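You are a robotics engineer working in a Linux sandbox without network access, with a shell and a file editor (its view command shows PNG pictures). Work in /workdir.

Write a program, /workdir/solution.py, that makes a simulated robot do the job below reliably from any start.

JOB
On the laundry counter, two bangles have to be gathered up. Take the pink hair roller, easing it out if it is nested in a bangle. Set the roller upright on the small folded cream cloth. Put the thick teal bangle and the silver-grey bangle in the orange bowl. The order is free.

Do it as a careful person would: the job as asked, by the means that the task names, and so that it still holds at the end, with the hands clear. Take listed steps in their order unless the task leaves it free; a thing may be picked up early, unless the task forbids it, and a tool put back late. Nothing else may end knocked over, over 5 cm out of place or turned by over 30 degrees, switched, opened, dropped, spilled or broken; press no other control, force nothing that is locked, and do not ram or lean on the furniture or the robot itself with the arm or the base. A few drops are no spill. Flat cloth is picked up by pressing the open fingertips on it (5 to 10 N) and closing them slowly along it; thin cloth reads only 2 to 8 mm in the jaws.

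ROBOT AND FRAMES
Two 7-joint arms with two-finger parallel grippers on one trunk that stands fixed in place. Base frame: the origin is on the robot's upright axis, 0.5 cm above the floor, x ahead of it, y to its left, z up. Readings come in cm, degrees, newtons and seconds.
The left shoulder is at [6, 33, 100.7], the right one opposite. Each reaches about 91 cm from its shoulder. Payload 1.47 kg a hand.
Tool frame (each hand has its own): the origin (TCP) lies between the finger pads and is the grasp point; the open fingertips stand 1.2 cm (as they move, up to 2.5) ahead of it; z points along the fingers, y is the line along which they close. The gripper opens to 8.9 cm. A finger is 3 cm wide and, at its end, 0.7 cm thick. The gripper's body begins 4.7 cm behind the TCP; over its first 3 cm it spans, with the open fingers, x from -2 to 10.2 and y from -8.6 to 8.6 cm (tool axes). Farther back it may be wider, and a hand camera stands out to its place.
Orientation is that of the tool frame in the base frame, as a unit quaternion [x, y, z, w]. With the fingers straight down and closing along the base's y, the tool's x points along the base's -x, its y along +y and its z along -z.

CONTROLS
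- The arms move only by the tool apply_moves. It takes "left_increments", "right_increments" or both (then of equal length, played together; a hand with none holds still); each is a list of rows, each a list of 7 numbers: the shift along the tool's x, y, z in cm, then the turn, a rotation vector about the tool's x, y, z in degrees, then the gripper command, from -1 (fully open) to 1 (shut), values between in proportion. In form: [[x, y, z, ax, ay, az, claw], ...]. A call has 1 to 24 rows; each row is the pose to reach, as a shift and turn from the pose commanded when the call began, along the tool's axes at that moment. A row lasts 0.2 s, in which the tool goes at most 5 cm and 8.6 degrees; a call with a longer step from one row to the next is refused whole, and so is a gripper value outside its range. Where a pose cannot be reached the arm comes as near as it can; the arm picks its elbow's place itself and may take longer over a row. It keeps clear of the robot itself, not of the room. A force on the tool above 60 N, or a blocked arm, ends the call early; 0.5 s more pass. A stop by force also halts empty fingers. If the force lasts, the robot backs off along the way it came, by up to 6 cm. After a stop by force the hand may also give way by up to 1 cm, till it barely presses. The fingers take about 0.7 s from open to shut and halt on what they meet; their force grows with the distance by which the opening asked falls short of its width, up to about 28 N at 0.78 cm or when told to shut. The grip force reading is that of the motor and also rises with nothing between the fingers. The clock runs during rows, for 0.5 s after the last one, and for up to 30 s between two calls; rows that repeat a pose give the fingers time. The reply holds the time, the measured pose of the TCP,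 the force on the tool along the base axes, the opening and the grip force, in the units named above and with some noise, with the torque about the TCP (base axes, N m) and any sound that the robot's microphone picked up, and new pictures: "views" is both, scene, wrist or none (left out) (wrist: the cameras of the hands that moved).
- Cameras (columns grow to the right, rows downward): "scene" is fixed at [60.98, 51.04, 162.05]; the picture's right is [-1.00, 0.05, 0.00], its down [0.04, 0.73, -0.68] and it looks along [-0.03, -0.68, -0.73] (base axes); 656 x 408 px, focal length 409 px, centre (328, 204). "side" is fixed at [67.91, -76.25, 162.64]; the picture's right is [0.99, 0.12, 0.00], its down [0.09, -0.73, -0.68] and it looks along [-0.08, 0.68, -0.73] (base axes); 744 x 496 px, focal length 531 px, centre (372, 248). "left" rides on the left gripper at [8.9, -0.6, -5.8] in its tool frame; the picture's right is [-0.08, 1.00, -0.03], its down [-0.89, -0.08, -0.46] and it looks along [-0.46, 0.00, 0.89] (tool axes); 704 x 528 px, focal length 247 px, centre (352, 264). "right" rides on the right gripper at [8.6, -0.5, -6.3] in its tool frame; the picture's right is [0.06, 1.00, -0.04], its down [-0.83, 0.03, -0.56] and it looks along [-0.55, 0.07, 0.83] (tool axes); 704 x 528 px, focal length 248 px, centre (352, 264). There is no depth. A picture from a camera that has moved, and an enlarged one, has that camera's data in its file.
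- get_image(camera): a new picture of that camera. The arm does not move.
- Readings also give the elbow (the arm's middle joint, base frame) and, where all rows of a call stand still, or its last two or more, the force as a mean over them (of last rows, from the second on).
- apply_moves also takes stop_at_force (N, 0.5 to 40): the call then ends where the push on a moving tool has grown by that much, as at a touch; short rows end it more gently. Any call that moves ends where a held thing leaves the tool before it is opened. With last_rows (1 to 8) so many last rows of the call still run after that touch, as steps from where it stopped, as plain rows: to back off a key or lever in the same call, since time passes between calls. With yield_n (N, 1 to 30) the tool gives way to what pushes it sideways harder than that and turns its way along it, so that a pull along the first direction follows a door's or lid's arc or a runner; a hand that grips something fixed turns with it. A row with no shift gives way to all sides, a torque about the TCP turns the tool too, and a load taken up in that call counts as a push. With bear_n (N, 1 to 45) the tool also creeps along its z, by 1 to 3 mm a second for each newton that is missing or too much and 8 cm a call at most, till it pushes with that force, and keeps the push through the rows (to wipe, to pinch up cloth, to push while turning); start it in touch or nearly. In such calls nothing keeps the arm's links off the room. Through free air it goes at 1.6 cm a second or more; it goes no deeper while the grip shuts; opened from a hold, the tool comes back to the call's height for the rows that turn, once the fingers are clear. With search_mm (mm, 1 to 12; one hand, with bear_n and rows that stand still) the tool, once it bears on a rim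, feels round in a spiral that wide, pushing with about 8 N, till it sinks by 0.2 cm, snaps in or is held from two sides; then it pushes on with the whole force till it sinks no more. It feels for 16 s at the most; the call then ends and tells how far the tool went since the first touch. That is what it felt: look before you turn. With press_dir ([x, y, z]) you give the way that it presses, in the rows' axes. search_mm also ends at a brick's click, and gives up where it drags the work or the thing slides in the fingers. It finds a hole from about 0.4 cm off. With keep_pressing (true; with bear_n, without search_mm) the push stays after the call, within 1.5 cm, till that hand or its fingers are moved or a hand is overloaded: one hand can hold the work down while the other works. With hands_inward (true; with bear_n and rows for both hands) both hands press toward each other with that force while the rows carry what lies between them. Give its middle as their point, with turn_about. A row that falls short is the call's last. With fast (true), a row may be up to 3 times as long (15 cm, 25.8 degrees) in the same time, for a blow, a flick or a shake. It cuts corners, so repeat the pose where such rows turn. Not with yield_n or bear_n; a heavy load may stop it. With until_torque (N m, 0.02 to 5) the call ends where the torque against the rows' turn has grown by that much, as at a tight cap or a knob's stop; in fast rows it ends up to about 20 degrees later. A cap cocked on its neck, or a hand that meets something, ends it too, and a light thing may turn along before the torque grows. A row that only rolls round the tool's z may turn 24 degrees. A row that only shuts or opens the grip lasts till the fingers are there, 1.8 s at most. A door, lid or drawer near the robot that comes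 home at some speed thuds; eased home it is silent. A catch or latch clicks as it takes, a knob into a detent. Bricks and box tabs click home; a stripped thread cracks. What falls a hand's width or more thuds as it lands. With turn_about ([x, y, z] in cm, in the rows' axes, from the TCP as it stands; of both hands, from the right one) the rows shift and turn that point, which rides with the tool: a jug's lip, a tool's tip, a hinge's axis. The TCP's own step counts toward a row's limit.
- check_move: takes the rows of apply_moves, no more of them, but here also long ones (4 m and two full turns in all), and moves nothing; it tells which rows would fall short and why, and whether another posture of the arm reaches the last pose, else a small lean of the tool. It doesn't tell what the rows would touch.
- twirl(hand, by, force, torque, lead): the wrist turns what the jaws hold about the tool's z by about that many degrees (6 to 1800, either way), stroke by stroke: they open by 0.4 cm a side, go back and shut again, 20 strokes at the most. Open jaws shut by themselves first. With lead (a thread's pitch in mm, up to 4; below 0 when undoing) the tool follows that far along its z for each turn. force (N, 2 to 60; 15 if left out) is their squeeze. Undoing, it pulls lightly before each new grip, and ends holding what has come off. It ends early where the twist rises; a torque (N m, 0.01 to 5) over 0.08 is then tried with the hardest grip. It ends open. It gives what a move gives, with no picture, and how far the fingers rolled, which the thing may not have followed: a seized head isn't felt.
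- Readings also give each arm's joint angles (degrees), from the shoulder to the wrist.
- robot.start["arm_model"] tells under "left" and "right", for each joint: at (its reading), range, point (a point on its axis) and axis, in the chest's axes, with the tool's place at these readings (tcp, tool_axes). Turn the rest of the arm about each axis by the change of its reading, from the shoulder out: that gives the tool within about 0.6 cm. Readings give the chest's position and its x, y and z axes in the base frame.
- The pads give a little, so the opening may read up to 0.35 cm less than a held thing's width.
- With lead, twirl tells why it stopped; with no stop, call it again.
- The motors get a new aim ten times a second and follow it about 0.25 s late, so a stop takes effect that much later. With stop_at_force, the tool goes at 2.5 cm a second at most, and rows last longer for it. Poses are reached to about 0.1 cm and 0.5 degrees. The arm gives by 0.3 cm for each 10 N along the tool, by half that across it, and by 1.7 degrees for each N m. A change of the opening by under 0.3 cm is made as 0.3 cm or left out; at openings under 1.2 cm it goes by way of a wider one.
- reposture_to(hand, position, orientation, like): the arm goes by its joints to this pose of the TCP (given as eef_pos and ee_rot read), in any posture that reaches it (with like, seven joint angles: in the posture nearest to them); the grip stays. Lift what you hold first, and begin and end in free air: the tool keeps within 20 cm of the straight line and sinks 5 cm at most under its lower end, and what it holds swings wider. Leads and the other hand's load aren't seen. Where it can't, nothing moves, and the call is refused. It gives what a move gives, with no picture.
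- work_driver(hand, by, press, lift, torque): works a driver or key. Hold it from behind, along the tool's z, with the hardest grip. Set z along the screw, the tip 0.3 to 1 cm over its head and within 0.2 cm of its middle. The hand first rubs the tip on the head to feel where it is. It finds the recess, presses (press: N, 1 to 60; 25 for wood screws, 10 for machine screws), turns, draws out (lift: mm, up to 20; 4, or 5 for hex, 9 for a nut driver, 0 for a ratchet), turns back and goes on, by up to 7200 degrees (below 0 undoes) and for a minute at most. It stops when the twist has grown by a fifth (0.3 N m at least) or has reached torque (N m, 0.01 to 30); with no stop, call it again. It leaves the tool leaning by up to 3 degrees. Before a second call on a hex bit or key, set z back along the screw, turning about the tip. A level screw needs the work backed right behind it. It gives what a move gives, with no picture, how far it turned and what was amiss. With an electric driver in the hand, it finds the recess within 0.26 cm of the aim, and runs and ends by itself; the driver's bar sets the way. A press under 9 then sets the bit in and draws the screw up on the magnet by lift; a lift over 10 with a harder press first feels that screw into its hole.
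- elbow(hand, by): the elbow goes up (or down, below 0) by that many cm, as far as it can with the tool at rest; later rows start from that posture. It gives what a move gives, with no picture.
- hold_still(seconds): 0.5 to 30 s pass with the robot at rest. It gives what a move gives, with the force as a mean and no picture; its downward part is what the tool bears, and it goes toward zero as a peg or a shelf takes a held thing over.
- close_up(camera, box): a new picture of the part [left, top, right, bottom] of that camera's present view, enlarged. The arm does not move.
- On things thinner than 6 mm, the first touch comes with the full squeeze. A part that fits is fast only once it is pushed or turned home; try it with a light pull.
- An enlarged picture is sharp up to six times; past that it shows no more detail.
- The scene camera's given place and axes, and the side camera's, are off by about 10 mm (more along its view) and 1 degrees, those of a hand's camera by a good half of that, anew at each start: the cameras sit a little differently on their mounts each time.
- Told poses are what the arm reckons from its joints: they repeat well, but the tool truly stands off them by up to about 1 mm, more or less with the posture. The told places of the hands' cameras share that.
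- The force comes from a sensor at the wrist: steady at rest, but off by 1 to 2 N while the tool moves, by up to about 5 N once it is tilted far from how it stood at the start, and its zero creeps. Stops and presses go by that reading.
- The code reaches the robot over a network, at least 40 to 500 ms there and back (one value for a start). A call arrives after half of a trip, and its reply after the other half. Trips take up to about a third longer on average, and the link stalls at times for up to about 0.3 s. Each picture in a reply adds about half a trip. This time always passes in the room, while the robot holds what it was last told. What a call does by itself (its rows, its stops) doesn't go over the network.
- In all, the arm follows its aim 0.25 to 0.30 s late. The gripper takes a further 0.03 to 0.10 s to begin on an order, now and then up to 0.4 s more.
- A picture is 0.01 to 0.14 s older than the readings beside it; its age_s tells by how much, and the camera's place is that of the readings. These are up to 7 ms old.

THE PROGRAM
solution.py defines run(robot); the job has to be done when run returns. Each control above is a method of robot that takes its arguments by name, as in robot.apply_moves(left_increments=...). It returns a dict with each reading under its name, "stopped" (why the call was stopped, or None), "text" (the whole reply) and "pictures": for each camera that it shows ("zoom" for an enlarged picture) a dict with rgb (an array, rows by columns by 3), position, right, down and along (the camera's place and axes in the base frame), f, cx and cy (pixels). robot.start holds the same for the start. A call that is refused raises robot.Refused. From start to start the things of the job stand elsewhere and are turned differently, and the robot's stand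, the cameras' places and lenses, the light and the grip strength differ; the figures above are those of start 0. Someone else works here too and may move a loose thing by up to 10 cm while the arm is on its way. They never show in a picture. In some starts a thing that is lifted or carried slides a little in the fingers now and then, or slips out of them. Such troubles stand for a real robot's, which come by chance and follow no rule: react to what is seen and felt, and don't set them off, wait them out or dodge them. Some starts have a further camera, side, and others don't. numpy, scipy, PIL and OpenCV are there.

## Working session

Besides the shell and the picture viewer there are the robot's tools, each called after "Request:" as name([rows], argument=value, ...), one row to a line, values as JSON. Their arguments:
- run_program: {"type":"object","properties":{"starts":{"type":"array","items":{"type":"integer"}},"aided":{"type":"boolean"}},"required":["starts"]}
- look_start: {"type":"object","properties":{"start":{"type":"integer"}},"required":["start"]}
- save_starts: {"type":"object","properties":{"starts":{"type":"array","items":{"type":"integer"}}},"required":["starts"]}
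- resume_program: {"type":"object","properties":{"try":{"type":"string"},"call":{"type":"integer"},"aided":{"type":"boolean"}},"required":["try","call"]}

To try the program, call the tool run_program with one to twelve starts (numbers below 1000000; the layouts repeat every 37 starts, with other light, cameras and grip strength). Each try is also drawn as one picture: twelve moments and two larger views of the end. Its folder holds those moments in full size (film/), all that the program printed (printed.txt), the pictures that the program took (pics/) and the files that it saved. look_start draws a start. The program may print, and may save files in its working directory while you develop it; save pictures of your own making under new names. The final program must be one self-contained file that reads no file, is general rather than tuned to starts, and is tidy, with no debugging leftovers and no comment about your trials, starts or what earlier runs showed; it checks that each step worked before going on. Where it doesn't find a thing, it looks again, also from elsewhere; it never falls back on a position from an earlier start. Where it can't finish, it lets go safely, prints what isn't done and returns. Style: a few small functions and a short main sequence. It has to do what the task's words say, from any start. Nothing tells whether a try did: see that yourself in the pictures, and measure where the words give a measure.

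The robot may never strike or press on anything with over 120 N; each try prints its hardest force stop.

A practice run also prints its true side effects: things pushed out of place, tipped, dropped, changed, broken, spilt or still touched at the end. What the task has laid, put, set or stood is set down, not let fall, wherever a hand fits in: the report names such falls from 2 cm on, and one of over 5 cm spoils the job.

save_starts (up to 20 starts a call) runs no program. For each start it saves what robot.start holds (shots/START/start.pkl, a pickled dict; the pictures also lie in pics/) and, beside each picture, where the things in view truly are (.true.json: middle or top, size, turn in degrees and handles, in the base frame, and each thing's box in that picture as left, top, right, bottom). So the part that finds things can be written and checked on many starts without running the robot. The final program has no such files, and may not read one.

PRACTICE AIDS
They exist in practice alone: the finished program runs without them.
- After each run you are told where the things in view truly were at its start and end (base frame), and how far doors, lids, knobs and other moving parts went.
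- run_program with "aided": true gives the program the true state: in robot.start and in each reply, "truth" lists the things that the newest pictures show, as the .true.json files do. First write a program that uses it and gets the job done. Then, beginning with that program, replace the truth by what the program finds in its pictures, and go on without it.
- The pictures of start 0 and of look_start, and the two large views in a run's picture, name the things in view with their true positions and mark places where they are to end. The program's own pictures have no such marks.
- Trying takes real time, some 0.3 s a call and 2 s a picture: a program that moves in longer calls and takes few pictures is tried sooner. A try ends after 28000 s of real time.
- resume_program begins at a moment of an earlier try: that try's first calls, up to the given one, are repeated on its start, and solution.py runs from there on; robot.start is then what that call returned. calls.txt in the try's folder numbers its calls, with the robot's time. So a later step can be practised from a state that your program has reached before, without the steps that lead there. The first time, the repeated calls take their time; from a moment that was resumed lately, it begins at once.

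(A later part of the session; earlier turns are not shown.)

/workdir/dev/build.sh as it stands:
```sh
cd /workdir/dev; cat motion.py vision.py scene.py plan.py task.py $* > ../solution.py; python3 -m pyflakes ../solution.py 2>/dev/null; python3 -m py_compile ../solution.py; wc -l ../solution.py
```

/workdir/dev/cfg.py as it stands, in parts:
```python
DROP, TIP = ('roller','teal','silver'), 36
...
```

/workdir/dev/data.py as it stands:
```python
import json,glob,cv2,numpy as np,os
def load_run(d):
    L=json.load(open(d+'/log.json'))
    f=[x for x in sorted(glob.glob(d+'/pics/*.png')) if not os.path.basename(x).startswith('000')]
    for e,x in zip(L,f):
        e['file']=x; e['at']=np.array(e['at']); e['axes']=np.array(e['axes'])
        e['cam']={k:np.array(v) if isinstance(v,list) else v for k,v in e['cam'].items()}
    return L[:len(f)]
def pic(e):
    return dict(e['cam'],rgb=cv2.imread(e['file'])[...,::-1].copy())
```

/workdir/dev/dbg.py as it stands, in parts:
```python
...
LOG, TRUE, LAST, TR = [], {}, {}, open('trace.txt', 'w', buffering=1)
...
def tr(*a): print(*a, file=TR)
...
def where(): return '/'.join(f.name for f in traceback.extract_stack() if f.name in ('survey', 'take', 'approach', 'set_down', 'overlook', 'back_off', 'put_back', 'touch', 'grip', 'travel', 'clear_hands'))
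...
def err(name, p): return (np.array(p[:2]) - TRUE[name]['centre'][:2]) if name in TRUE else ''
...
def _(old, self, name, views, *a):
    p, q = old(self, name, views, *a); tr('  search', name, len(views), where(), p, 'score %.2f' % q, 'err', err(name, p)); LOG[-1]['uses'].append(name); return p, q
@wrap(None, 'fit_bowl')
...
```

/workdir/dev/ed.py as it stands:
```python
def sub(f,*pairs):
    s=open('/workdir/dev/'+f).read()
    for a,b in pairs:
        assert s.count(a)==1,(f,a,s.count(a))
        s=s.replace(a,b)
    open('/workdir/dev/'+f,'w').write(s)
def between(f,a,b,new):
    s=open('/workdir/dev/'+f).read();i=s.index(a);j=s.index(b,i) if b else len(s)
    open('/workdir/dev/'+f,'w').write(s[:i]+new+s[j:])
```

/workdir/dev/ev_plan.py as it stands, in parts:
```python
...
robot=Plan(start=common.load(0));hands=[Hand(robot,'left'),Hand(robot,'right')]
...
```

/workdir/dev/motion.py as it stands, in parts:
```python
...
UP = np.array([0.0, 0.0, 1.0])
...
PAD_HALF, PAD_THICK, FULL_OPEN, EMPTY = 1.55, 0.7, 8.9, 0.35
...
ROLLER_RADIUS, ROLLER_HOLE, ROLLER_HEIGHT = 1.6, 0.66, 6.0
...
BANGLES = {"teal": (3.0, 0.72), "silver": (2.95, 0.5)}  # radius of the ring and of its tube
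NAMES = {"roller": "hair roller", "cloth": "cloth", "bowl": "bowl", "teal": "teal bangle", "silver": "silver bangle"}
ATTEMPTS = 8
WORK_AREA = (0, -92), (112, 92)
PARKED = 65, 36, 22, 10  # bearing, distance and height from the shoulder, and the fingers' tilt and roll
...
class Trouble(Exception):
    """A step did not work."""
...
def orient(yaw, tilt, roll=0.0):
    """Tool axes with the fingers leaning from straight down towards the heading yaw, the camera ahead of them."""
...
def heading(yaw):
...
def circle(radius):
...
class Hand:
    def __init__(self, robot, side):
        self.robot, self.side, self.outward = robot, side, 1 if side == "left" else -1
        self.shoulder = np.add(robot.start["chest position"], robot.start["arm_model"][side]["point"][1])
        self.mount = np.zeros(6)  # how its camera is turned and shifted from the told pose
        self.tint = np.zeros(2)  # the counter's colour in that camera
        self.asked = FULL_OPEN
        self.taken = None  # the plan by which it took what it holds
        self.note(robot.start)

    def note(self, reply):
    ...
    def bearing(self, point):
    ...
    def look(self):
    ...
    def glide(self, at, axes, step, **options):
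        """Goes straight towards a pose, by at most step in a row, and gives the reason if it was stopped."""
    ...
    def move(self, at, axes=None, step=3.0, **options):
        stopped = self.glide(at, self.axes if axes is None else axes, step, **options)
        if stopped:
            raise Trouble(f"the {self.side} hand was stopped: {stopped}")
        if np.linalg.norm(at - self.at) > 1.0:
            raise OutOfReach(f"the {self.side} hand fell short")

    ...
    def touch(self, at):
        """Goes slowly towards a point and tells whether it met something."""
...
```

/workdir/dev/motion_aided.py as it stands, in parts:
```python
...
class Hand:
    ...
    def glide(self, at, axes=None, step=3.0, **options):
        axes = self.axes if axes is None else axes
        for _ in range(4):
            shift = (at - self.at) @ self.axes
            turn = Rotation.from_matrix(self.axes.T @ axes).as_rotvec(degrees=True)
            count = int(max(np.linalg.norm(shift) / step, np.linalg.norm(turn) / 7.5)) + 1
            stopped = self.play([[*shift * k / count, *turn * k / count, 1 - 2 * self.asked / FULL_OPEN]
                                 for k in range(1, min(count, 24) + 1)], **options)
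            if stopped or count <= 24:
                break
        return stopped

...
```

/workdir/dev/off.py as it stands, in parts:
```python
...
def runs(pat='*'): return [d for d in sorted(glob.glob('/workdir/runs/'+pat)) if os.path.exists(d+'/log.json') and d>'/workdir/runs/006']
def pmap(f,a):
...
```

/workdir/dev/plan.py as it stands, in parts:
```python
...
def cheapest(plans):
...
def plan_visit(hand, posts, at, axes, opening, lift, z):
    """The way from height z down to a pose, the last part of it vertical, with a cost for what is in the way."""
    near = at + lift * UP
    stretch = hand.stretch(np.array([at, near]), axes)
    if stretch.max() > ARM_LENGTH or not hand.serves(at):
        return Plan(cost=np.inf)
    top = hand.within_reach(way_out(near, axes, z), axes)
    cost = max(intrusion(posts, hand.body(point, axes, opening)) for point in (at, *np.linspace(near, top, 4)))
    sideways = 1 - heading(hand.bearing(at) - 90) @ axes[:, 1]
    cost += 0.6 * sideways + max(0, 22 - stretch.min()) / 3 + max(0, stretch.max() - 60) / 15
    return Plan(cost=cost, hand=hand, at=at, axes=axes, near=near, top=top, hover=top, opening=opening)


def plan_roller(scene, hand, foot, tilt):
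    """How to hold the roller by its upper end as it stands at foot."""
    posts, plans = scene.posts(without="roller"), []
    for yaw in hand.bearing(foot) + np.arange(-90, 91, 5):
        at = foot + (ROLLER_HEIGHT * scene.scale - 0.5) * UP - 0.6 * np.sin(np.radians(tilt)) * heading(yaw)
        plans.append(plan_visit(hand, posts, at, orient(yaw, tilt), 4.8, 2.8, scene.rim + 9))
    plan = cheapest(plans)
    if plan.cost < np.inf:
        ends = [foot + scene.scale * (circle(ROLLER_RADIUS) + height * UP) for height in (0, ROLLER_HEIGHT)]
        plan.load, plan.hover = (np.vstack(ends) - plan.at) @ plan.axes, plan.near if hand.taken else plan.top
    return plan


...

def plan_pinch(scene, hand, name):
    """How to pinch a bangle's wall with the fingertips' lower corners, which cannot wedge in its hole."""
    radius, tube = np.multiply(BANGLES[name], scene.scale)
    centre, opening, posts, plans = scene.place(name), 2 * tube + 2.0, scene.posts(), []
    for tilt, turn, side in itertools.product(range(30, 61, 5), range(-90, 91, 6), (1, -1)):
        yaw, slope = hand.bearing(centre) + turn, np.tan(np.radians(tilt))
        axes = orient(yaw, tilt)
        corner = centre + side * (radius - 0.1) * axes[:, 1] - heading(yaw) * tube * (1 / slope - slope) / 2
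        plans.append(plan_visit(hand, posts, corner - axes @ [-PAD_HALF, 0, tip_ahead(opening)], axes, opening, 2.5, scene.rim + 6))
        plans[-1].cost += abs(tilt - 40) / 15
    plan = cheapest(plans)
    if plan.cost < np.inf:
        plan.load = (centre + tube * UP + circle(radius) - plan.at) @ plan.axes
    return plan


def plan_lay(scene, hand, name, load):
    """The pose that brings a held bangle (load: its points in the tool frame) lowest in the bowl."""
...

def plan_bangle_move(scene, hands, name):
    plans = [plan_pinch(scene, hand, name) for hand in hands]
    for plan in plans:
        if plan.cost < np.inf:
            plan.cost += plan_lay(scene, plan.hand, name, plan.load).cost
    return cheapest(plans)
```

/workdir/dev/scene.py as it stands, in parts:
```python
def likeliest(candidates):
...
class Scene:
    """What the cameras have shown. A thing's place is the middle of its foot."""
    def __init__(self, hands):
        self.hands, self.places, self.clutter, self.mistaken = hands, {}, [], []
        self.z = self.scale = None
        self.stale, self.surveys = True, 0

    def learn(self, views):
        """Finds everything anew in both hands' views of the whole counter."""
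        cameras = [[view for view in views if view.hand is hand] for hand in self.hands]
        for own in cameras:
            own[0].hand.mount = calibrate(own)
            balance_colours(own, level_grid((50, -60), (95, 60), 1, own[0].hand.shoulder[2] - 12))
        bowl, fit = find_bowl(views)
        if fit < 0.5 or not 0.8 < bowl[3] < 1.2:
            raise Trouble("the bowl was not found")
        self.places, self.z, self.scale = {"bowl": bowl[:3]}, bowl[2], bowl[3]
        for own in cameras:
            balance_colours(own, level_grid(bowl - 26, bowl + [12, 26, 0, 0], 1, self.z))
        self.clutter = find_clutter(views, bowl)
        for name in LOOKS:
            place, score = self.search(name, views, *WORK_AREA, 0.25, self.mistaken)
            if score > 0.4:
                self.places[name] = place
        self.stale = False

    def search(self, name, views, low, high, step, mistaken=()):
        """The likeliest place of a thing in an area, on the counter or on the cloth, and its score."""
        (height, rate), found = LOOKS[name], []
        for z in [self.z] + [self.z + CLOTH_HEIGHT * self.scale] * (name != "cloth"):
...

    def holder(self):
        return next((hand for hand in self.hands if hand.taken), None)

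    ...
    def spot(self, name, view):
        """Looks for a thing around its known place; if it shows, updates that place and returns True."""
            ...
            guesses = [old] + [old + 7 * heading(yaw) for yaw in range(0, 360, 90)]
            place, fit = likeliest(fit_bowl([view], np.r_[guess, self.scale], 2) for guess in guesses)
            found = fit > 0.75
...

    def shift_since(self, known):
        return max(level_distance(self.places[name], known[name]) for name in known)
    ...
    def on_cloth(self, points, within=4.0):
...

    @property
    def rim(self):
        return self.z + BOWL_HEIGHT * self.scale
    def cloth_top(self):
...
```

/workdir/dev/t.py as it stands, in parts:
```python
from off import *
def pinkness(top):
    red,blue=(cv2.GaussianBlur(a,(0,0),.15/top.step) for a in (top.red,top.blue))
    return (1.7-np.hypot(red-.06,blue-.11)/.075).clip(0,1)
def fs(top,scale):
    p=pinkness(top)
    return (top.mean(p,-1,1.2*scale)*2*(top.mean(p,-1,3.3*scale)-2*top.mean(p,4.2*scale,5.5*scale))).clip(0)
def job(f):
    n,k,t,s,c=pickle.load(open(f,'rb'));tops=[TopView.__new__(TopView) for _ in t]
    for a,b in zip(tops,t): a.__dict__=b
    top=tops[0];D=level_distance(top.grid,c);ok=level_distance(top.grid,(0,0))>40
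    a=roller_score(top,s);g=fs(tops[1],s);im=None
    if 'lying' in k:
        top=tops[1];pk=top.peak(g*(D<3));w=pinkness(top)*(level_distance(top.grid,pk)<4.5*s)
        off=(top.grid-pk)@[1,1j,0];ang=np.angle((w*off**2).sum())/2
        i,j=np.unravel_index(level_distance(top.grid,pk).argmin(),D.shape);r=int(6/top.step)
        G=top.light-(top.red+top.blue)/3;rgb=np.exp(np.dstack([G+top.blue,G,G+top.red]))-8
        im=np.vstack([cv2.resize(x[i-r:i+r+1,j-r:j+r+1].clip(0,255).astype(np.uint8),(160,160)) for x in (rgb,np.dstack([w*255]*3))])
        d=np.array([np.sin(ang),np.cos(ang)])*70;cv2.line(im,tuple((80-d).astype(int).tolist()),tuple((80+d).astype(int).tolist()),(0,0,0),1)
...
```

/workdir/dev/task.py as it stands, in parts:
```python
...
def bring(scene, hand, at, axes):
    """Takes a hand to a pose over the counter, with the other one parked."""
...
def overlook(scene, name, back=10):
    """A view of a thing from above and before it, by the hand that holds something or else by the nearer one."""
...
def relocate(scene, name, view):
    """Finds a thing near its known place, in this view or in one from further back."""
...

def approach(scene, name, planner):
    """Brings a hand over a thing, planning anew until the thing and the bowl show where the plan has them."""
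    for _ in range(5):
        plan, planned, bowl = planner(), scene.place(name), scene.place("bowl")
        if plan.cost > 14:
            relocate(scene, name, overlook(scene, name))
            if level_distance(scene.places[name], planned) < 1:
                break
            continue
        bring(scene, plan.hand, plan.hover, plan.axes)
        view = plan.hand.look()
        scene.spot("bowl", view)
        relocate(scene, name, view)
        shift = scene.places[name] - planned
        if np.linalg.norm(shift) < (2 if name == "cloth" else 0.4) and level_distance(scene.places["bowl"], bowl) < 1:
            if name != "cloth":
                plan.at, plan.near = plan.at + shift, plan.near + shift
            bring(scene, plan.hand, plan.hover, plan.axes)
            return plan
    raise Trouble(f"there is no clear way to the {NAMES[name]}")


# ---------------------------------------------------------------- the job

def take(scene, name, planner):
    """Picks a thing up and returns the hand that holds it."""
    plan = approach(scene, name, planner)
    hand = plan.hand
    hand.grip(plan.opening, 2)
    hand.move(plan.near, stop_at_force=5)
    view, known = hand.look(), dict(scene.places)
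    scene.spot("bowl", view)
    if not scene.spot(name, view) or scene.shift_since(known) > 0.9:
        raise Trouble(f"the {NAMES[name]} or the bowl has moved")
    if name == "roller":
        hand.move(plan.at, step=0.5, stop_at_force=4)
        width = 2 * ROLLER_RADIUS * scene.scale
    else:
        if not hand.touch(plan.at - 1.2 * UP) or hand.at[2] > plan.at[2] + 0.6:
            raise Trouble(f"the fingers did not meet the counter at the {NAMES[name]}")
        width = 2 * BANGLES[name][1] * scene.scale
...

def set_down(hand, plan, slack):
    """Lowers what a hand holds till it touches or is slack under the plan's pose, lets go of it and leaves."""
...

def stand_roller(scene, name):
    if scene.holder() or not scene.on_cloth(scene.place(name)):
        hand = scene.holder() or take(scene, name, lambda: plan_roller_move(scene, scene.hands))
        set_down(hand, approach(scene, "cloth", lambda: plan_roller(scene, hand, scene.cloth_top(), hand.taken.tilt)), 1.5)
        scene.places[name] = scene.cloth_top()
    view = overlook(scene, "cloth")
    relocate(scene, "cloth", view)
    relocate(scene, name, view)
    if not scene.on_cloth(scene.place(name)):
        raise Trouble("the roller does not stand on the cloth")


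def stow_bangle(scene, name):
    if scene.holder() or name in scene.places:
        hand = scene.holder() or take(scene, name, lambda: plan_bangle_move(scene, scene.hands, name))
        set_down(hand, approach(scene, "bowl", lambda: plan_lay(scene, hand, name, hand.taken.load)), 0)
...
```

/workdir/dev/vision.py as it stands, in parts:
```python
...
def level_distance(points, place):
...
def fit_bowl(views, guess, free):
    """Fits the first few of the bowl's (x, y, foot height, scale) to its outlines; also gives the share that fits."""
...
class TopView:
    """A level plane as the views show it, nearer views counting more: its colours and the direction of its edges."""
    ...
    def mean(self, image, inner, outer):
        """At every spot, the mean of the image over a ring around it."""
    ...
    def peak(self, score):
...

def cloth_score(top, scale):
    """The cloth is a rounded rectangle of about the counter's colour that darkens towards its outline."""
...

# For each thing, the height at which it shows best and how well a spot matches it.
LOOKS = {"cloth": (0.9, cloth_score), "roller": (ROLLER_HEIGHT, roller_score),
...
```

View /workdir/dev/m1.jpg

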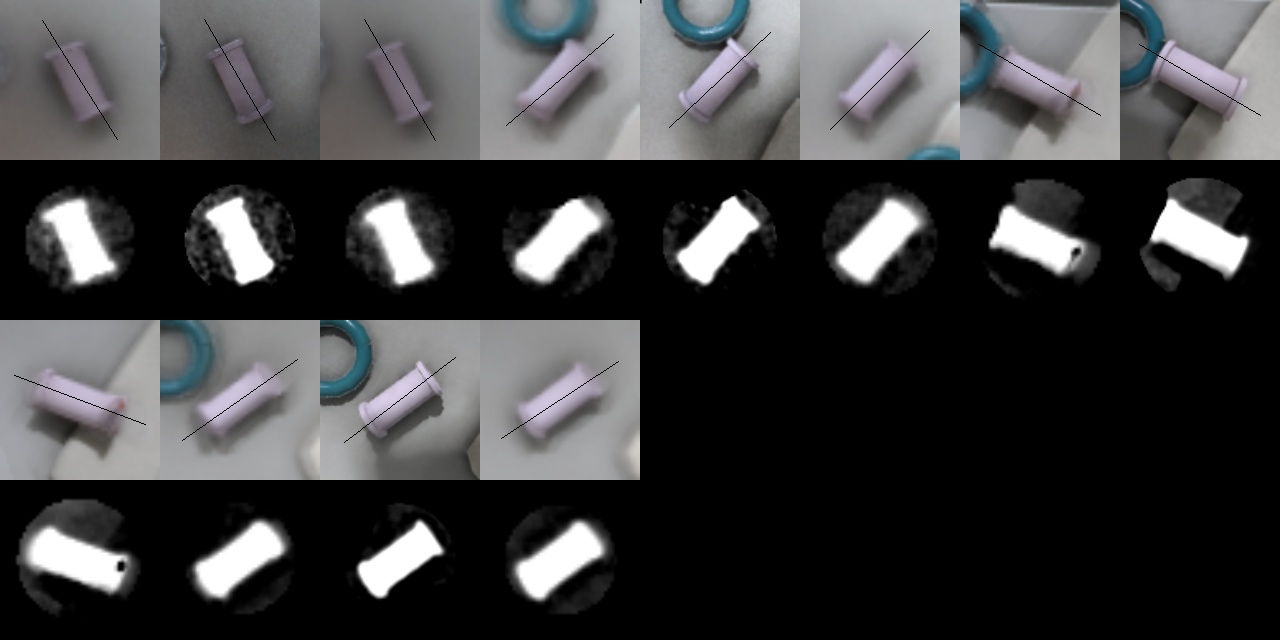

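```bash
cd /workdir/dev && mkdir -p bak1 && cp motion.py vision.py scene.py plan.py task.py dbg.py bak1/ && python3 - <<'E'
from ed import *
sub('motion.py',
('ATTEMPTS = 8\n','ATTEMPTS, SURE = 8, 0.52  # tries for each step, and the score from which a thing counts as seen\n'),
('        self.note(robot.start)\n','        self.tried = []  # the plans by which it has gone for things\n        self.note(robot.start)\n'),
('''        stopped = self.glide(at, self.axes if axes is None else axes, step, **options)
''','''        axes = self.axes if axes is None else axes
        stopped = self.glide(at, axes, step, **options)
'''),
('if np.linalg.norm(at - self.at) > 1.0:','if np.linalg.norm(at - self.at) > 1.0 or np.abs(axes - self.axes).max() > 0.1:'))
between('vision.py','def cloth_score','def cloth_score','''def pinkness(top):
    red, blue = (cv2.GaussianBlur(image, (0, 0), 0.15 / top.step) for image in (top.red, top.blue))
    return (1.7 - np.hypot(red - 0.06, blue - 0.11) / 0.075).clip(0, 1)


def fallen_score(top, scale):
    """On its side, the roller is a pink patch of about its own size."""
    core, inside, around = (top.mean(pinkness(top), *scale * np.array(ring)) for ring in ((-1, 1.2), (-1, 3.3), (4.2, 5.5)))
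    return (2 * core * (inside - 2 * around)).clip(0)


def fallen_axis(top, place):
    offsets = (top.grid - place) @ [1, 1j, 0]
    return heading(np.angle(np.sum(offsets[(pinkness(top) > 0.7) & (np.abs(offsets) < 4.5)] ** 2), deg=True) / 2)


''')
between('vision.py','# For each thing, the height',None,'''# For each way in which a thing may rest, the height at which it shows best and how well a spot matches it.
LOOKS = {"cloth": [(0.9, cloth_score)], "roller": [(ROLLER_HEIGHT, roller_score), (ROLLER_RADIUS, fallen_score)],
         "teal": [(BANGLES["teal"][1], teal_score)], "silver": [(BANGLES["silver"][1], silver_score)]}
''')
sub('scene.py',
('        self.z = self.scale = None\n','        self.z, self.scale, self.roller_axis = None, None, UP\n'),
('''            place, score = self.search(name, views, *WORK_AREA, 0.25, self.mistaken)
            if score > 0.4:
                self.places[name] = place
''','''            self.accept(name, *self.search(name, views, WORK_AREA, 0.25, self.mistaken), least=0.4)
'''))
between('scene.py','    def search','    def holder','''    def search(self, name, views, area, step, mistaken=()):
        """The likeliest place of a thing, in an area of the counter or on the cloth, with its score and its axis."""
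        planes, found = [(area, self.z)], []
        if name != "cloth" and "cloth" in self.places:
            planes.append(((self.cloth_top() - 14, self.cloth_top() + 14), self.cloth_top()[2]))
        unlikely = [((0, 0), 40), (self.place("bowl"), 7)] + [(at, 3) for other, at in mistaken if other == name]
        for height, rate in LOOKS[name]:
            for corners, z in planes:
                top = TopView(views, *corners, step, z + height * self.scale)
                if name in self.places:
                    top.needed = np.where(level_distance(top.grid, self.places[name]) < 1.6, 0.4, top.needed)
                score = rate(top, self.scale) * (name == "cloth" or self.on_cloth(top.grid, 8) == (z > self.z))
                for place, radius in unlikely:
                    score[level_distance(top.grid, place) < radius] *= 0.3
                place = np.r_[top.peak(score)[:2], z]
                found.append((place, score.max(), fallen_axis(top, place) if rate is fallen_score else UP))
            if likeliest(found)[1] > SURE:
                break
        return likeliest(found)

    def accept(self, name, place, score, axis=UP, least=SURE):
        if score > least:
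            self.places[name] = place[:3]
            self.roller_axis = axis if name == "roller" else self.roller_axis
        return score > least

''')
between('scene.py','''            place, fit = likeliest(fit_bowl''','    def shift_since','''            fits = [fit_bowl([view], np.r_[guess, self.scale], 2) for guess in guesses]
            return self.accept(name, *likeliest(fits), least=0.75)
        reach, step = (24, 0.25) if name == "cloth" else (17, 0.125)
        return self.accept(name, *self.search(name, [view], (old - reach, old + reach), step))

''')
sub('scene.py',('''    @property
    def rim''','''    def roller_done(self):
        return self.on_cloth(self.place("roller")) and self.roller_axis is UP

    @property
    def rim'''))
sub('plan.py',
('''    return Plan(cost=cost, hand=hand, at=at, axes=axes, near=near''','''    cost += 2 * sum(level_distance(old.at, at) < 2 and np.abs(old.axes - axes).max() < 0.25 for old in hand.tried)
    return Plan(cost=cost, hand=hand, at=at, axes=axes, near=near'''))
between('plan.py','def plan_roller(','def plan_pinch','''def roller_load(scene, lean, fallen):
    """Points in the tool frame on the roller, held by its upper end with the fingers at a lean from its axis."""
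    grip = [-1.4 * np.sign(lean), 0, 0.3] if fallen else [-0.6 * np.sin(np.radians(lean)), 0, -0.5]
    ends = np.vstack([circle(ROLLER_RADIUS), circle(ROLLER_RADIUS) - ROLLER_HEIGHT * UP])
    return (scene.scale * ends - grip) @ orient(0, lean)


def plan_hold(scene, hand, middle, load, turns, opening):
    """The best of some turns of the hand for holding the roller with its middle at a point."""
    posts = scene.posts(without="roller")
    return cheapest(plan_visit(hand, posts, middle - axes @ load.mean(0), axes, opening, 2.8, scene.rim + 9)
                    for axes in turns)


def plan_upright(scene, hand, foot, load, lean):
    """How to hold the roller as it stands at foot."""
    swings = np.arange(-90, 91, 5) if lean > 0 else np.r_[-150:-59:5, 60:151:5]
    turns = [orient(hand.bearing(foot) + swing, lean) for swing in swings]
    plan = plan_hold(scene, hand, foot + ROLLER_HEIGHT * scene.scale / 2 * UP, load, turns, 4.8)
    if hand.taken and plan.cost < np.inf and lean > 0:
        plan.hover = plan.near
    return plan


def plan_fallen(scene, hand, foot, load, lean):
    """How to hold the roller by either end as it lies at foot."""
    yaw = np.degrees(np.arctan2(scene.roller_axis[1], scene.roller_axis[0]))
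    turns = [orient(yaw + swing, lean - 90 * np.sign(lean)) for swing in (0, 180)]
    turns = [axes for axes in turns if heading(hand.bearing(foot) - 90) @ axes[:, 1] > -0.8]
    return plan_hold(scene, hand, foot + ROLLER_RADIUS * scene.scale * UP, load, turns, 5.6)


def plan_roller_move(scene):
    fallen, plans = scene.roller_axis is not UP, []
    leans = np.r_[-60:-29:5, 40:71:5] if fallen else np.r_[20:66:5]
    for hand, lean in itertools.product(scene.hands, leans):
        load = roller_load(scene, lean, fallen)
        plan = (plan_fallen if fallen else plan_upright)(scene, hand, scene.place("roller"), load, lean)
        plan.cost += plan_upright(scene, hand, scene.cloth_top(), load, lean).cost + abs(abs(lean) - 28) / 25
        plan.load, plan.lean, plan.width, plan.by_touch = load, lean, 2 * ROLLER_RADIUS * scene.scale, fallen
        plans.append(plan)
    return cheapest(plans)


''')
sub('plan.py',
('''        plan.load = (centre + tube * UP + circle(radius) - plan.at) @ plan.axes
''','''        plan.load = (centre + tube * UP + circle(radius) - plan.at) @ plan.axes
        plan.width, plan.by_touch = 2 * tube, True
'''),
('def plan_bangle_move(scene, hands, name):','def plan_bangle_move(scene, name):'),
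('name) for hand in hands]','name) for hand in scene.hands]'))
between('task.py','def approach','def set_down','''def approach(scene, name, planner):
    """Brings a hand over a thing, planning anew until the thing and the bowl show where the plan has them."""
    for _ in range(5):
        plan, planned, bowl, axis = planner(), scene.place(name), scene.place("bowl"), scene.roller_axis
        if plan.cost > 14:
            relocate(scene, name, overlook(scene, name))
            if level_distance(scene.places[name], planned) < 1:
                break
            continue
        bring(scene, plan.hand, plan.hover, plan.axes)
        view = plan.hand.look()
        scene.spot("bowl", view)
        relocate(scene, name, view)
        shift = scene.places[name] - planned
        steady = level_distance(scene.places["bowl"], bowl) < 1 and abs(axis @ scene.roller_axis) > 0.99
        if steady and np.linalg.norm(shift) < (2 if name == "cloth" else 0.4):
            if name != "cloth":
                plan.at, plan.near = plan.at + shift, plan.near + shift
            bring(scene, plan.hand, plan.hover, plan.axes)
            return plan
    raise Trouble(f"there is no clear way to the {NAMES[name]}")


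# ---------------------------------------------------------------- the job

def take(scene, name, planner):
    """Picks a thing up and returns the hand that holds it."""
    plan = approach(scene, name, planner)
    hand = plan.hand
    hand.tried.append(plan)
    hand.grip(plan.opening, 2)
    hand.move(plan.near, stop_at_force=5)
    view, known = hand.look(), dict(scene.places)
    scene.spot("bowl", view)
    if not scene.spot(name, view) or scene.shift_since(known) > 0.9:
        raise Trouble(f"the {NAMES[name]} or the bowl has moved")
    if not plan.by_touch:
        hand.move(plan.at, step=0.5, stop_at_force=4)
    elif not hand.touch(plan.at - 1.6 * UP) or hand.at[2] > plan.at[2] + 0.5 * plan.width:
        raise Trouble(f"the fingers did not meet the counter at the {NAMES[name]}")
    plan.at = hand.at
    hand.grip(0)
    if not plan.width - 0.7 < hand.opening < plan.width + 0.9 or hand.opening < EMPTY:
        raise Trouble(f"the grip missed the {NAMES[name]}")
    hand.taken = plan
    del scene.places[name]
    hand.move(plan.near, step=0.5)
    return hand


''')
between('task.py','def stand_roller','def stow_bangle','''def stand_roller(scene, name):
    if scene.holder() or not scene.roller_done():
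        hand = scene.holder() or take(scene, name, lambda: plan_roller_move(scene))
        load, lean = hand.taken.load, hand.taken.lean
        set_down(hand, approach(scene, "cloth", lambda: plan_upright(scene, hand, scene.cloth_top(), load, lean)), 1.5)
        scene.places[name], scene.roller_axis = scene.cloth_top(), UP
    view = overlook(scene, "cloth")
    relocate(scene, "cloth", view)
    relocate(scene, name, view)
    if not scene.roller_done():
        raise Trouble("the roller does not stand on the cloth")


''')
sub('task.py',('plan_bangle_move(scene, scene.hands, name)','plan_bangle_move(scene, name)'))
sub('dbg.py',("p, q = old(self, name, views, *a); tr('  search', name, len(views), where(), p, 'score %.2f' % q, 'err', err(name, p)); LOG[-1]['uses'].append(name); return p, q","p, q, x = old(self, name, views, *a); tr('  search', name if x is UP else 'fallen', len(views), where(), p, 'score %.2f' % q, 'err', err(name, p), '' if x is UP else x); LOG[-1]['uses'].append(name); return p, q, x"))
open('cfg.py','w').write("DROP, TIP = ('roller',), 42\n")
E
cat ev_plan.py scene0.py; python3 -c "
import pickle;L=pickle.load(open('layouts.pkl','rb'));print(type(L),len(L));x=L[0];print(x)" | cut -c1-3000
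```

```text
from off import *
import common
exec(open('plan.py').read()+open('scene0.py').read())
robot=Plan(start=common.load(0));hands=[Hand(robot,'left'),Hand(robot,'right')]
A={l:T for l,s,T in pickle.load(open('layouts.pkl','rb')) if s<37}
for d in RUNS:
    T={}
    for e in load_run(d)[::-1]: T.update(e['truth'])
    A[int(d.split('start')[1])%37]=T
def info(p):
    if p.cost==np.inf: return 'NONE'
    h=p.hand;a=p.axes;tilt=np.degrees(np.arccos(-a[2,2]));yaw=np.degrees(np.arctan2(a[1,2],a[0,2]));roll=Rotation.from_matrix(orient(yaw,tilt).T@a).as_rotvec(degrees=True)[2]
    return f"{h.side[0]} c{p.cost:.1f} ({tilt:.0f},{yaw-h.bearing(p.at):.0f},{roll:.0f})"
def job(l):
    T=A[l];S=Scene();S.scale=s=scale(T);S.z=z=T['bowl']['foot_top_z'][0];S.places={n:np.r_[T[n]['centre'][:2],z] for n in('bowl','roller','teal','silver','cloth')};S.clutter=[]
    for k,v in{'hand steamer':(28*s,4.5,8.5,1),'stain spray':(28*s,4.5,8.5,1),'bar of laundry soap':(4,4.5,4.5,1),'stain brush':(4,4.5,4.5,1)}.items():
        if k in T: S.clutter.append((*T[k]['centre'][:2],z,*v))
    t=time.time();p=plan_roller_move(S,hands);o=f"{l} roller {info(p)}";S.places['roller']=S.places['cloth']
    for n in BANGLES:
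        p=plan_bangle_move(S,hands,n);o+=f" | {n} {info(p)}"
        if p.cost<np.inf:
            q=plan_lay(S,p.hand,n,p.load);G=(q.at+p.load@q.axes.T)[:,2]-z-.3-BANGLES[n][1]*s;o+=f" lay {info(q)} {G.mean():.1f}/{G.min():.1f}"
    return o+f" {time.time()-t:.0f}s"
if __name__=='__main__':
    for o in pmap(job,[int(a) for a in sys.argv[1:]] or range(37)): print(o)


class Scene:
    @property
    def rim(self):
        return self.z + BOWL_HEIGHT * self.scale

    def cloth_top(self):
        return self.places["cloth"] + CLOTH_HEIGHT * self.scale * UP

    def bowl_surface(self, points, margin):
        """The height that points must keep to stay over the bowl's floor and a margin off its wall."""
        foot, rim = BOWL_FOOT * self.scale - BOWL_WALL - margin, BOWL_RIM * self.scale - BOWL_WALL - margin
        distance = np.linalg.norm(points[..., :2] - self.places["bowl"][:2], axis=-1)
        return np.interp(distance, [foot, rim, rim + 2, rim + 2.2], [self.z + BOWL_WALL, self.rim + margin, self.rim + margin, self.z])

    def posts(self, without=None):
        own = {"counter": (60, 0, self.z - 10.2, 10, 200, 200, 3),
               "bowl": (*self.places["bowl"], *np.multiply([BOWL_HEIGHT, BOWL_FOOT, BOWL_RIM], self.scale) + 0.8, 3),
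               "roller": (*self.places["roller"], (ROLLER_HEIGHT + CLOTH_HEIGHT) * self.scale + 1, 2.8, 2.8, 3)}
        return self.clutter + [post for name, post in own.items() if name != without]
<class 'list'> 51
(0, 0, {'roller': {'name': 'hair roller', 'centre': [72.5, -38.5, 86.8], 'size': [3.1, 3.1, 5.8], 'yaw': -171.0, 'tilt': 0, 'foot_top_z': [83.9, 89.7], 'box': [198, 364, 222, 392]}, 'cloth': {'name': 'polishing cloth', 'centre': [65.2, 13.9, 84.5], 'size': [13.6, 15.5, 1.2], 'yaw': -89.0, 'tilt': 0, 'foot_top_z': [83.9, 85.1], 'box': [394, 298, 457, 356]}, 'teal': {'name': 'bangle', 'centre': [72.5, -38.5, 84.6], 'size': [7.9, 7.9, 1.8], 'yaw': -171.0, 'tilt': 0, 'foot_top_z': [83.7, 85.5], 'box': [200, 358, 227, 380]}, 'bowl': {'name': 'drip bowl', 'centre': [87.6, -28.5, 88.3], 'size': [15.3, 15.0, 8.7], 'yaw': 8.0, 'tilt': 0, 'foot_top_z': [83.9, 92.6], 'box': [258, 388, 291, 451]}, 'silver': {'name': 'bangle', 'centre': [58.7, -41.9, 84.4], 'size': [7.3, 7.3, 1.3], 'yaw': 110.0, 'tilt': 0, 'foot_top_z': [83.8, 85.0], 'box': [163, 316, 195, 339]}})
```

```bash
cd /workdir/dev && python3 - <<'E'
from ed import *
sub('task.py',('plan.at[2] + 0.5 * plan.width','plan.at[2] + 0.3 * (1 + plan.width)'))
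E
cat > ev_plan.py <<'E'
from off import *
import common
robot=Plan(start=common.load(0));hands=[Hand(robot,'left'),Hand(robot,'right')]
A={l:T for l,s,T in pickle.load(open('layouts.pkl','rb')) if s<37}
for d in runs():
    T={}
    for e in json.load(open(d+'/log.json'))[::-1]: T.update(e['truth'])
    if 'bowl' in T: A[int(d.split('start')[1].split('_')[0])%37]=T
def info(p):
    if p.cost==np.inf: return 'NONE'
    h=p.hand;a=p.axes;tilt=np.degrees(np.arccos(-a[2,2]));yaw=np.degrees(np.arctan2(a[1,2],a[0,2]));roll=Rotation.from_matrix(orient(yaw,tilt).T@a).as_rotvec(degrees=True)[2]
    return f"{h.side[0]} c{p.cost:.1f} ({tilt:.0f},{yaw-h.bearing(p.at):.0f},{roll:.0f})"
def scene(l):
    T=A[l];S=Scene(hands);S.scale=s=T['bowl']['size'][2]/9.07;S.z=z=T['bowl']['foot_top_z'][0];S.places={n:np.r_[T[n]['centre'][:2],z] for n in('bowl','roller','teal','silver','cloth')};S.clutter=[]
    for k,v in{'hand steamer':(30,5,10,1),'stain spray':(30,5,10,1),'bar of laundry soap':(4,4.5,4.5,1),'stain brush':(4,4.5,4.5,1)}.items():
        if k in T: S.clutter.append((*T[k]['centre'][:2],z,*v))
    return S
def base(l):
    S=scene(l);s,z=S.scale,S.z
    t=time.time();p=plan_roller_move(S);o=f"{l} roller {info(p)}";S.places['roller']=S.cloth_top()
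    for n in BANGLES:
        p=plan_bangle_move(S,n);o+=f" | {n} {info(p)}"
        if p.cost<np.inf:
            q=plan_lay(S,p.hand,n,p.load);G=(q.at+p.load@q.axes.T)[:,2]-z-.3-BANGLES[n][1]*s;o+=f" lay {info(q)} {G.mean():.1f}/{G.min():.1f}"
    return o+f" {time.time()-t:.0f}s"
def fallen(l):
    rng=np.random.default_rng(l);o=str(l)
    for k in range(4):
        S=scene(l);P=S.places;P['roller']=P['roller']+rng.uniform(.2,.8)*(P['cloth']-P['roller']);S.roller_axis=heading(rng.uniform(0,180))
        o+=' | '+info(plan_roller_move(S))
    return o
def moved(l):
    rng=np.random.default_rng(l);o=str(l)
    for n in ('bowl','cloth','silver','teal'):
        o+=' '+n
        for k in range(4):
            for _ in range(200):
                S=scene(l);P=S.places;p=P[n]+rng.uniform(5,10)*heading(rng.uniform(0,360));r=dict(bowl=8,cloth=8,silver=4,teal=4)
                if all(level_distance(p,P[m])>r[m]+r[n]+1 for m in r if m!=n) and all(level_distance(p,c)>r[n]+5 for c in S.clutter):break
            P[n]=p
            if n=='teal': P['roller']=p
            c=[plan_roller_move(S).cost] if n in('cloth','teal') else []
            P['roller']=S.cloth_top()
            c+=[plan_bangle_move(S,m).cost for m in BANGLES if n in(m,'bowl')]
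            o+=' %.0f'%max(c)
    return o
if __name__=='__main__':
    for o in pmap(globals()[sys.argv[1]],[int(a) for a in sys.argv[2:]] or range(37)): print(o)
E
time python3 ev_plan.py fallen 0 1 2 3 4 5 6 7 8 9 10 11 21 27 29 30; time python3 ev_plan.py base 22 23 24 28 31 32 33 34 35 36
```

```text
0 | r c1.2 (60,28,-0) | r c1.1 (60,-3,-0) | l c0.6 (60,15,-0) | l c0.6 (60,-15,-0)
1 | l c1.5 (60,16,-0) | l c1.5 (60,22,-0) | NONE | NONE
2 | NONE | l c1.9 (40,45,-180) | l c1.8 (50,-19,-0) | l c1.9 (40,51,-180)
3 | l c2.8 (30,16,-0) | l c1.1 (60,60,0) | l c1.3 (40,-135,-180) | l c2.0 (20,-190,180)
4 | l c1.0 (60,-78,-0) | l c0.6 (60,29,-0) | l c1.1 (60,88,-0) | l c0.7 (60,49,-0)
5 | l c0.6 (60,-24,-0) | l c1.0 (60,69,-0) | l c1.2 (60,92,-0) | l c0.6 (60,26,-0)
6 | r c1.1 (60,35,-0) | r c1.2 (60,43,-0) | l c0.8 (60,-43,-0) | r c1.1 (60,31,0)
7 | l c1.1 (60,-9,-0) | l c1.3 (60,51,-0) | l c1.1 (60,-9,-0) | l c1.1 (60,-15,-0)
8 | l c0.7 (60,28,-0) | l c0.6 (60,-9,-0) | l c1.2 (60,90,0) | l c1.4 (60,-89,-0)
9 | l c0.9 (60,75,-0) | l c0.5 (60,-19,-0) | l c0.5 (60,6,-0) | l c0.5 (60,6,-0)
10 | l c0.9 (60,61,-0) | l c0.8 (60,51,-0) | l c0.8 (60,53,-0) | l c0.6 (60,-5,-0)
11 | l c0.8 (60,-77,-0) | l c0.4 (60,19,-0) | l c0.4 (60,3,-0) | l c0.5 (60,42,-0)
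21 | l c0.6 (60,-55,0) | l c0.5 (60,37,-0) | l c0.4 (60,19,-0) | l c0.6 (60,47,-0)
27 | l c1.0 (60,69,0) | l c1.1 (60,76,-0) | l c0.7 (60,-32,-0) | l c0.9 (60,54,-0)
29 | r c1.1 (60,84,-0) | r c0.7 (60,35,-0) | r c0.6 (60,-9,-0) | r c0.8 (60,58,-0)
30 | l c1.6 (60,-80,-0) | l c1.2 (60,-49,-0) | l c1.0 (60,-5,-0) | l c1.1 (60,46,-0)
22 roller l c0.3 (30,-0,-0) | teal r c5.6 (40,2,0) lay r c5.6 (41,1,-15) 3.9/3.4 | silver r c5.5 (40,-3,-0) lay r c5.5 (50,-2,15) 3.9/3.2 7s
23 roller l c0.1 (30,-0,-0) | teal l c4.5 (40,3,-0) lay l c4.5 (44,1,-15) 3.2/2.6 | silver l c4.4 (40,2,-0) lay l c4.4 (44,2,-15) 3.1/2.5 15s
24 roller l c0.2 (25,35,-0) | teal l c1.4 (40,-58,-0) lay l c1.1 (23,-20,15) 0.9/-0.1 | silver l c1.0 (40,3,-0) lay l c1.0 (26,20,-15) 0.4/-0.5 16s
28 roller l c0.1 (30,-0,-0) | teal l c2.4 (40,29,-0) lay l c2.3 (41,-1,-60) 1.8/-0.2 | silver l c2.2 (40,3,-0) lay l c2.2 (41,-1,-60) 1.9/-0.1 12s
31 roller r c0.1 (30,-0,-0) | teal r c1.2 (40,3,-0) lay r c1.2 (32,-1,30) 1.0/-0.0 | silver r c1.1 (40,3,-0) lay r c1.1 (32,-1,30) 1.0/-0.0 23s
32 roller l c0.1 (30,-0,-0) | teal r c1.0 (40,2,-0) lay r c1.0 (26,-19,-15) 0.8/0.0 | silver r c1.1 (40,3,-0) lay r c1.1 (23,-20,-15) 0.6/-0.3 18s
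33 roller l c0.1 (30,-0,-0) | teal r c1.2 (40,3,-0) lay r c1.2 (23,20,-15) 1.0/-0.0 | silver r c0.9 (40,3,-0) lay r c0.9 (26,0,-15) 0.6/-0.3 20s
34 roller r c0.1 (30,-0,-0) | teal r c5.3 (40,2,-0) lay r c5.3 (47,2,-30) 3.8/2.6 | silver r c5.3 (40,22,-0) lay r c5.3 (47,2,-30) 3.8/2.7 10s
35 roller r c0.2 (30,-0,-0) | teal r c1.2 (40,3,-0) lay r c1.2 (32,1,-30) 0.5/-0.5 | silver r c1.2 (40,3,-0) lay r c1.2 (32,0,-30) 0.5/-0.5 15s
36 roller l c0.1 (30,-0,-0) | teal r c1.0 (40,-3,-0) lay r c1.0 (26,-1,15) 0.9/0.1 | silver r c0.9 (40,2,-0) lay r c0.9 (26,0,-15) 0.8/-0.0 23s
real	0m33.089s
user	1m3.340s
sys	0m0.201s

real	1m28.457s
user	2m6.971s
sys	0m30.768s
```

```bash
cd /workdir/dev && python3 - <<'E'
from ed import *
sub('plan.py',('np.r_[-60:-29:5, 40:71:5]','np.r_[-60:-34:5, 40:71:5]'))
E
echo "DROP, TIP, ATTEMPTS = ('roller',), 42, 4" > cfg.py; sh build.sh dbg.py drop.py cfg.py
```

```text
1021 ../solution.py
```

Request:
run_program(starts=[2020,2021,2022,2026,2030,2032], aided=true)

```text
start 2020: the program ran to its end; ended at 453 s after 191 calls; force stops 0; side effects: roller tipped; picture: runs/012_start2020/film.png
truly, at the start (base frame, cm): hair roller middle [67.2, 19.8, 86.6], turned -105.0 degrees; polishing cloth middle [87.0, 21.8, 84.3], turned -1.0 degrees; bangle middle [67.2, 19.8, 84.4], turned -105.0 degrees; drip bowl middle [90.1, -6.3, 88.1], turned 170.0 degrees; bangle middle [68.2, -34.3, 84.2], turned -40.0 degrees
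truly, at the end (base frame, cm): hair roller middle [86.7, 21.9, 87.8], turned 43.0 degrees; polishing cloth middle [87.0, 21.8, 84.3], turned -2.0 degrees; bangle middle [89.4, -8.1, 84.8], turned -108.0 degrees; drip bowl middle [90.1, -6.3, 88.1], turned 170.0 degrees; bangle middle [92.2, -6.0, 85.4], turned 5.0 degrees
truly, parts that move: tumble dryer water tank slides from 0 (shut) to 190 (open) mm: 0 at the start, 0 to 0 on the way, 0 at the end; laundry chest duster drawer slides from 0 (shut) to 374 (open) mm: 0 at the start, 0 to 0 on the way, 0 at the end; hand steamer steam switch slides from 0 (shut) to 13 (open) mm: 0 at the start, 0 to 0 on the way, 0 at the end
Trouble: test drop
Trouble: the hair roller has not been found
Trouble: the roller does not stand on the cloth
Trouble: the roller does not stand on the cloth
Trouble: the roller does not stand on the cloth
Trouble: the hair roller or the bowl has moved
Trouble: there is no clear way to the hair roller
Trouble: the hair roller or the bowl has moved
The hair roller is NOT in its place.
The teal bangle is in its place.
The silver bangle is in its place.

start 2021: the program ran to its end; ended at 394 s after 173 calls; force stops 0; side effects: roller tipped; picture: runs/012_start2021/film.png
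truly, at the start (base frame, cm): hair roller middle [50.7, 1.9, 88.1], turned -99.0 degrees; polishing cloth middle [63.7, 32.4, 85.7], turned 139.0 degrees; bangle middle [50.7, 1.9, 85.8], turned -99.0 degrees; drip bowl middle [87.5, 4.1, 89.5], turned 33.0 degrees; bangle middle [65.6, -12.9, 85.6], turned -69.0 degrees
truly, at the end (base frame, cm): hair roller middle [63.1, 33.4, 89.2], turned -166.0 degrees; polishing cloth middle [63.0, 31.7, 85.7], turned 140.0 degrees; bangle middle [87.5, 2.1, 86.2], turned -128.0 degrees; drip bowl middle [87.5, 4.0, 89.5], turned 33.0 degrees; bangle middle [85.7, 5.3, 86.8], turned -21.0 degrees
truly, parts that move: stain spray trigger turns from 0 (shut) to 20 (open) degrees: -0 at the start, -0 to -0 on the way, -0 at the end; laundry chest duster drawer slides from 0 (shut) to 381 (open) mm: 68.6 at the start, 68.6 to 68.6 on the way, 68.6 at the end; hand steamer steam switch slides from 0 (shut) to 14 (open) mm: 0 at the start, 0 to 0 on the way, 0 at the end
Trouble: test drop
Trouble: the hair roller has not been found
Trouble: the roller does not stand on the cloth
Trouble: the hair roller or the bowl has moved
Trouble: the hair roller or the bowl has moved
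Trouble: there is no clear way to the hair roller
Trouble: the hair roller or the bowl has moved
Trouble: the hair roller or the bowl has moved
The hair roller is NOT in its place.
The teal bangle is in its place.
The silver bangle is in its place.

start 2022: the program ran to its end; ended at 381 s after 169 calls; force stops 0; side effects: roller tipped; picture: runs/012_start2022/film.png
truly, at the start (base frame, cm): hair roller middle [32.3, 50.4, 93.5], turned -22.0 degrees; polishing cloth middle [30.8, 69.2, 91.1], turned 143.0 degrees; bangle middle [31.9, 50.3, 91.2], turned -26.0 degrees; drip bowl middle [67.3, 64.9, 95.1], turned 142.0 degrees; bangle middle [72.0, 39.4, 91.0], turned -67.0 degrees
truly, at the end (base frame, cm): hair roller middle [30.8, 55.0, 92.1], turned 104.0 degrees; polishing cloth middle [30.8, 69.2, 91.1], turned 143.0 degrees; bangle middle [67.2, 66.3, 91.6], turned -89.0 degrees; drip bowl middle [67.3, 64.9, 95.1], turned 142.0 degrees; bangle middle [65.9, 66.2, 92.8], turned 2.0 degrees; flannel middle [13.2, 86.5, 90.7], its own corners [[12.0, 106.1, 90.7], [-5.9, 86.1, 90.7], [14.1, 67.7, 90.7], [32.0, 87.7, 90.7]], 100% lying open
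truly, parts that move: hand steamer steam switch slides from 0 (shut) to 14 (open) mm: 0 at the start, 0 to 0 on the way, 0 at the end; tumble dryer program dial turns from 0 (shut) to 315 (open) degrees: -0 at the start, -0 to -0 on the way, -0 at the end; tumble dryer power button slides from 0 (shut) to 2 (open) mm: -0 at the start, -0 to -0 on the way, -0 at the end; tumble dryer water tank slides from 0 (shut) to 206 (open) mm: 0 at the start, 0 to 0 on the way, 0 at the end; tumble dryer start button slides from 0 (shut) to 2 (open) mm: -0 at the start, -0 to -0 on the way, -0 at the end; washing machine soap drawer slides from 0 (shut) to 206 (open) mm: 0 at the start, 0 to 0 on the way, 0 at the end; washing machine program dial turns from 0 (shut) to 315 (open) degrees: -0 at the start, -0 to -0 on the way, -0 at the end
Trouble: test drop
Trouble: the hair roller has not been found
Trouble: there is no clear way to the hair roller
Trouble: the hair roller or the bowl has moved
Trouble: the hair roller or the bowl has moved
Trouble: there is no clear way to the hair roller
Trouble: there is no clear way to the hair roller
Trouble: there is no clear way to the hair roller
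The hair roller is NOT in its place.
The teal bangle is in its place.
The silver bangle is in its place.

start 2026: the program ran to its end; ended at 278 s after 124 calls; force stops 0; side effects: none; picture: runs/012_start2026/film.png
truly, at the start (base frame, cm): hair roller middle [42.8, 32.3, 99.1], turned 148.0 degrees; polishing cloth middle [57.9, 59.9, 96.5], turned 132.0 degrees; bangle middle [42.5, 32.3, 96.6], turned 138.0 degrees; drip bowl middle [84.7, 54.3, 100.7], turned 124.0 degrees; bangle middle [71.6, 29.3, 96.4], turned -120.0 degrees
truly, at the end (base frame, cm): hair roller middle [57.8, 59.8, 100.4], turned 138.0 degrees; polishing cloth middle [57.9, 59.9, 96.5], turned 132.0 degrees; bangle middle [86.4, 53.6, 97.0], turned 136.0 degrees; drip bowl middle [84.7, 54.3, 100.7], turned 124.0 degrees; bangle middle [85.0, 56.4, 97.9], turned -63.0 degrees; flannel middle [8.7, 90.8, 96.1], its own corners [[7.4, 111.3, 96.1], [-11.2, 90.3, 96.1], [9.7, 71.2, 96.1], [28.4, 92.2, 96.1]], 100% lying open; tumble dryer water tank middle [25.9, 61.0, 83.8], slid to 0.0 (shut 0.0, open 21.6)
truly, parts that move: tumble dryer water tank slides from 0 (shut) to 216 (open) mm: 0 at the start, 0 to 0 on the way, 0 at the end; tumble dryer program dial turns from 0 (shut) to 315 (open) degrees: -0 at the start, -0 to -0 on the way, -0 at the end; tumble dryer power button slides from 0 (shut) to 2 (open) mm: -0 at the start, -0 to -0 on the way, -0 at the end; tumble dryer start button slides from 0 (shut) to 2 (open) mm: -0 at the start, -0 to -0 on the way, -0 at the end; washing machine soap drawer slides from 0 (shut) to 216 (open) mm: 0 at the start, 0 to 0 on the way, 0 at the end; hand steamer steam switch slides from 0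 (shut) to 15 (open) mm: 0 at the start, 0 to 0 on the way, 0 at the end; stain spray trigger turns from 0 (shut) to 20 (open) degrees: -0 at the start, -0 to -0 on the way, -0 at the end; washing machine program dial turns from 0 (shut) to 315 (open) degrees: -0 at the start, -0 to -0 on the way, -0 at the end
Trouble: test drop
Trouble: the hair roller has not been found
The hair roller is in its place.
The teal bangle is in its place.
The silver bangle is in its place.

start 2030: the program ran to its end; ended at 461 s after 182 calls; force stops 0; side effects: roller tipped; picture: runs/012_start2030/film.png
truly, at the start (base frame, cm): hair roller middle [59.9, 15.6, 86.8], turned -122.0 degrees; polishing cloth middle [77.2, 15.5, 84.5], turned 170.0 degrees; bangle middle [59.9, 15.6, 84.6], turned -122.0 degrees; drip bowl middle [81.8, -23.6, 88.2], turned -150.0 degrees; bangle middle [67.2, -21.7, 84.4], turned -113.0 degrees
truly, at the end (base frame, cm): hair roller middle [66.3, 13.7, 85.4], turned 62.0 degrees; polishing cloth middle [77.9, 15.4, 84.5], turned 170.0 degrees; bangle middle [81.7, -24.9, 84.9], turned 171.0 degrees; drip bowl middle [81.8, -23.6, 88.2], turned -150.0 degrees; bangle middle [81.4, -21.6, 85.6], turned -111.0 degrees
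truly, parts that move: hand steamer steam switch slides from 0 (shut) to 13 (open) mm: 0 at the start, 0 to 0 on the way, 0 at the end; stain spray trigger turns from 0 (shut) to 20 (open) degrees: -0 at the start, -0 to -0 on the way, -0 at the end
Trouble: test drop
Trouble: the hair roller has not been found
Trouble: the fingers did not meet the counter at the hair roller
Trouble: the fingers did not meet the counter at the hair roller
Trouble: the fingers did not meet the counter at the hair roller
Trouble: the left hand fell short
Trouble: the left hand fell short
Trouble: the left hand fell short
The hair roller is NOT in its place.
The teal bangle is in its place.
The silver bangle is in its place.

start 2032: the program ran to its end; ended at 286 s after 123 calls; force stops 0; side effects: bangle was let fall 4 cm into its place; bangle was let fall 3 cm into its place; picture: runs/012_start2032/film.png
truly, at the start (base frame, cm): hair roller middle [80.3, -30.8, 96.1], turned -102.0 degrees; polishing cloth middle [65.9, 8.6, 93.6], turned 59.0 degrees; bangle middle [79.9, -30.9, 93.7], turned -96.0 degrees; drip bowl middle [90.2, -15.4, 97.7], turned 145.0 degrees; bangle middle [46.3, -33.2, 93.4], turned 92.0 degrees
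truly, at the end (base frame, cm): hair roller middle [65.6, 8.6, 97.3], turned -86.0 degrees; polishing cloth middle [65.9, 8.6, 93.6], turned 59.0 degrees; bangle middle [91.0, -16.0, 94.1], turned -81.0 degrees; drip bowl middle [90.4, -15.5, 97.7], turned 145.0 degrees; bangle middle [91.3, -13.1, 94.9], turned 104.0 degrees; sponge middle [53.4, -74.1, 94.6]
truly, parts that move: tumble dryer program dial turns from 0 (shut) to 315 (open) degrees: -0 at the start, -0 to -0 on the way, -0 at the end; tumble dryer water tank slides from 0 (shut) to 210 (open) mm: 0 at the start, 0 to 0 on the way, 0 at the end; hand steamer steam switch slides from 0 (shut) to 15 (open) mm: 0 at the start, 0 to 0 on the way, 0 at the end; stain spray trigger turns from 0 (shut) to 20 (open) degrees: -0 at the start, -0 to -0 on the way, -0 at the end
Trouble: test drop
Trouble: the hair roller has not been found
The hair roller is in its place.
The teal bangle is in its place.
The silver bangle is in its place.
```

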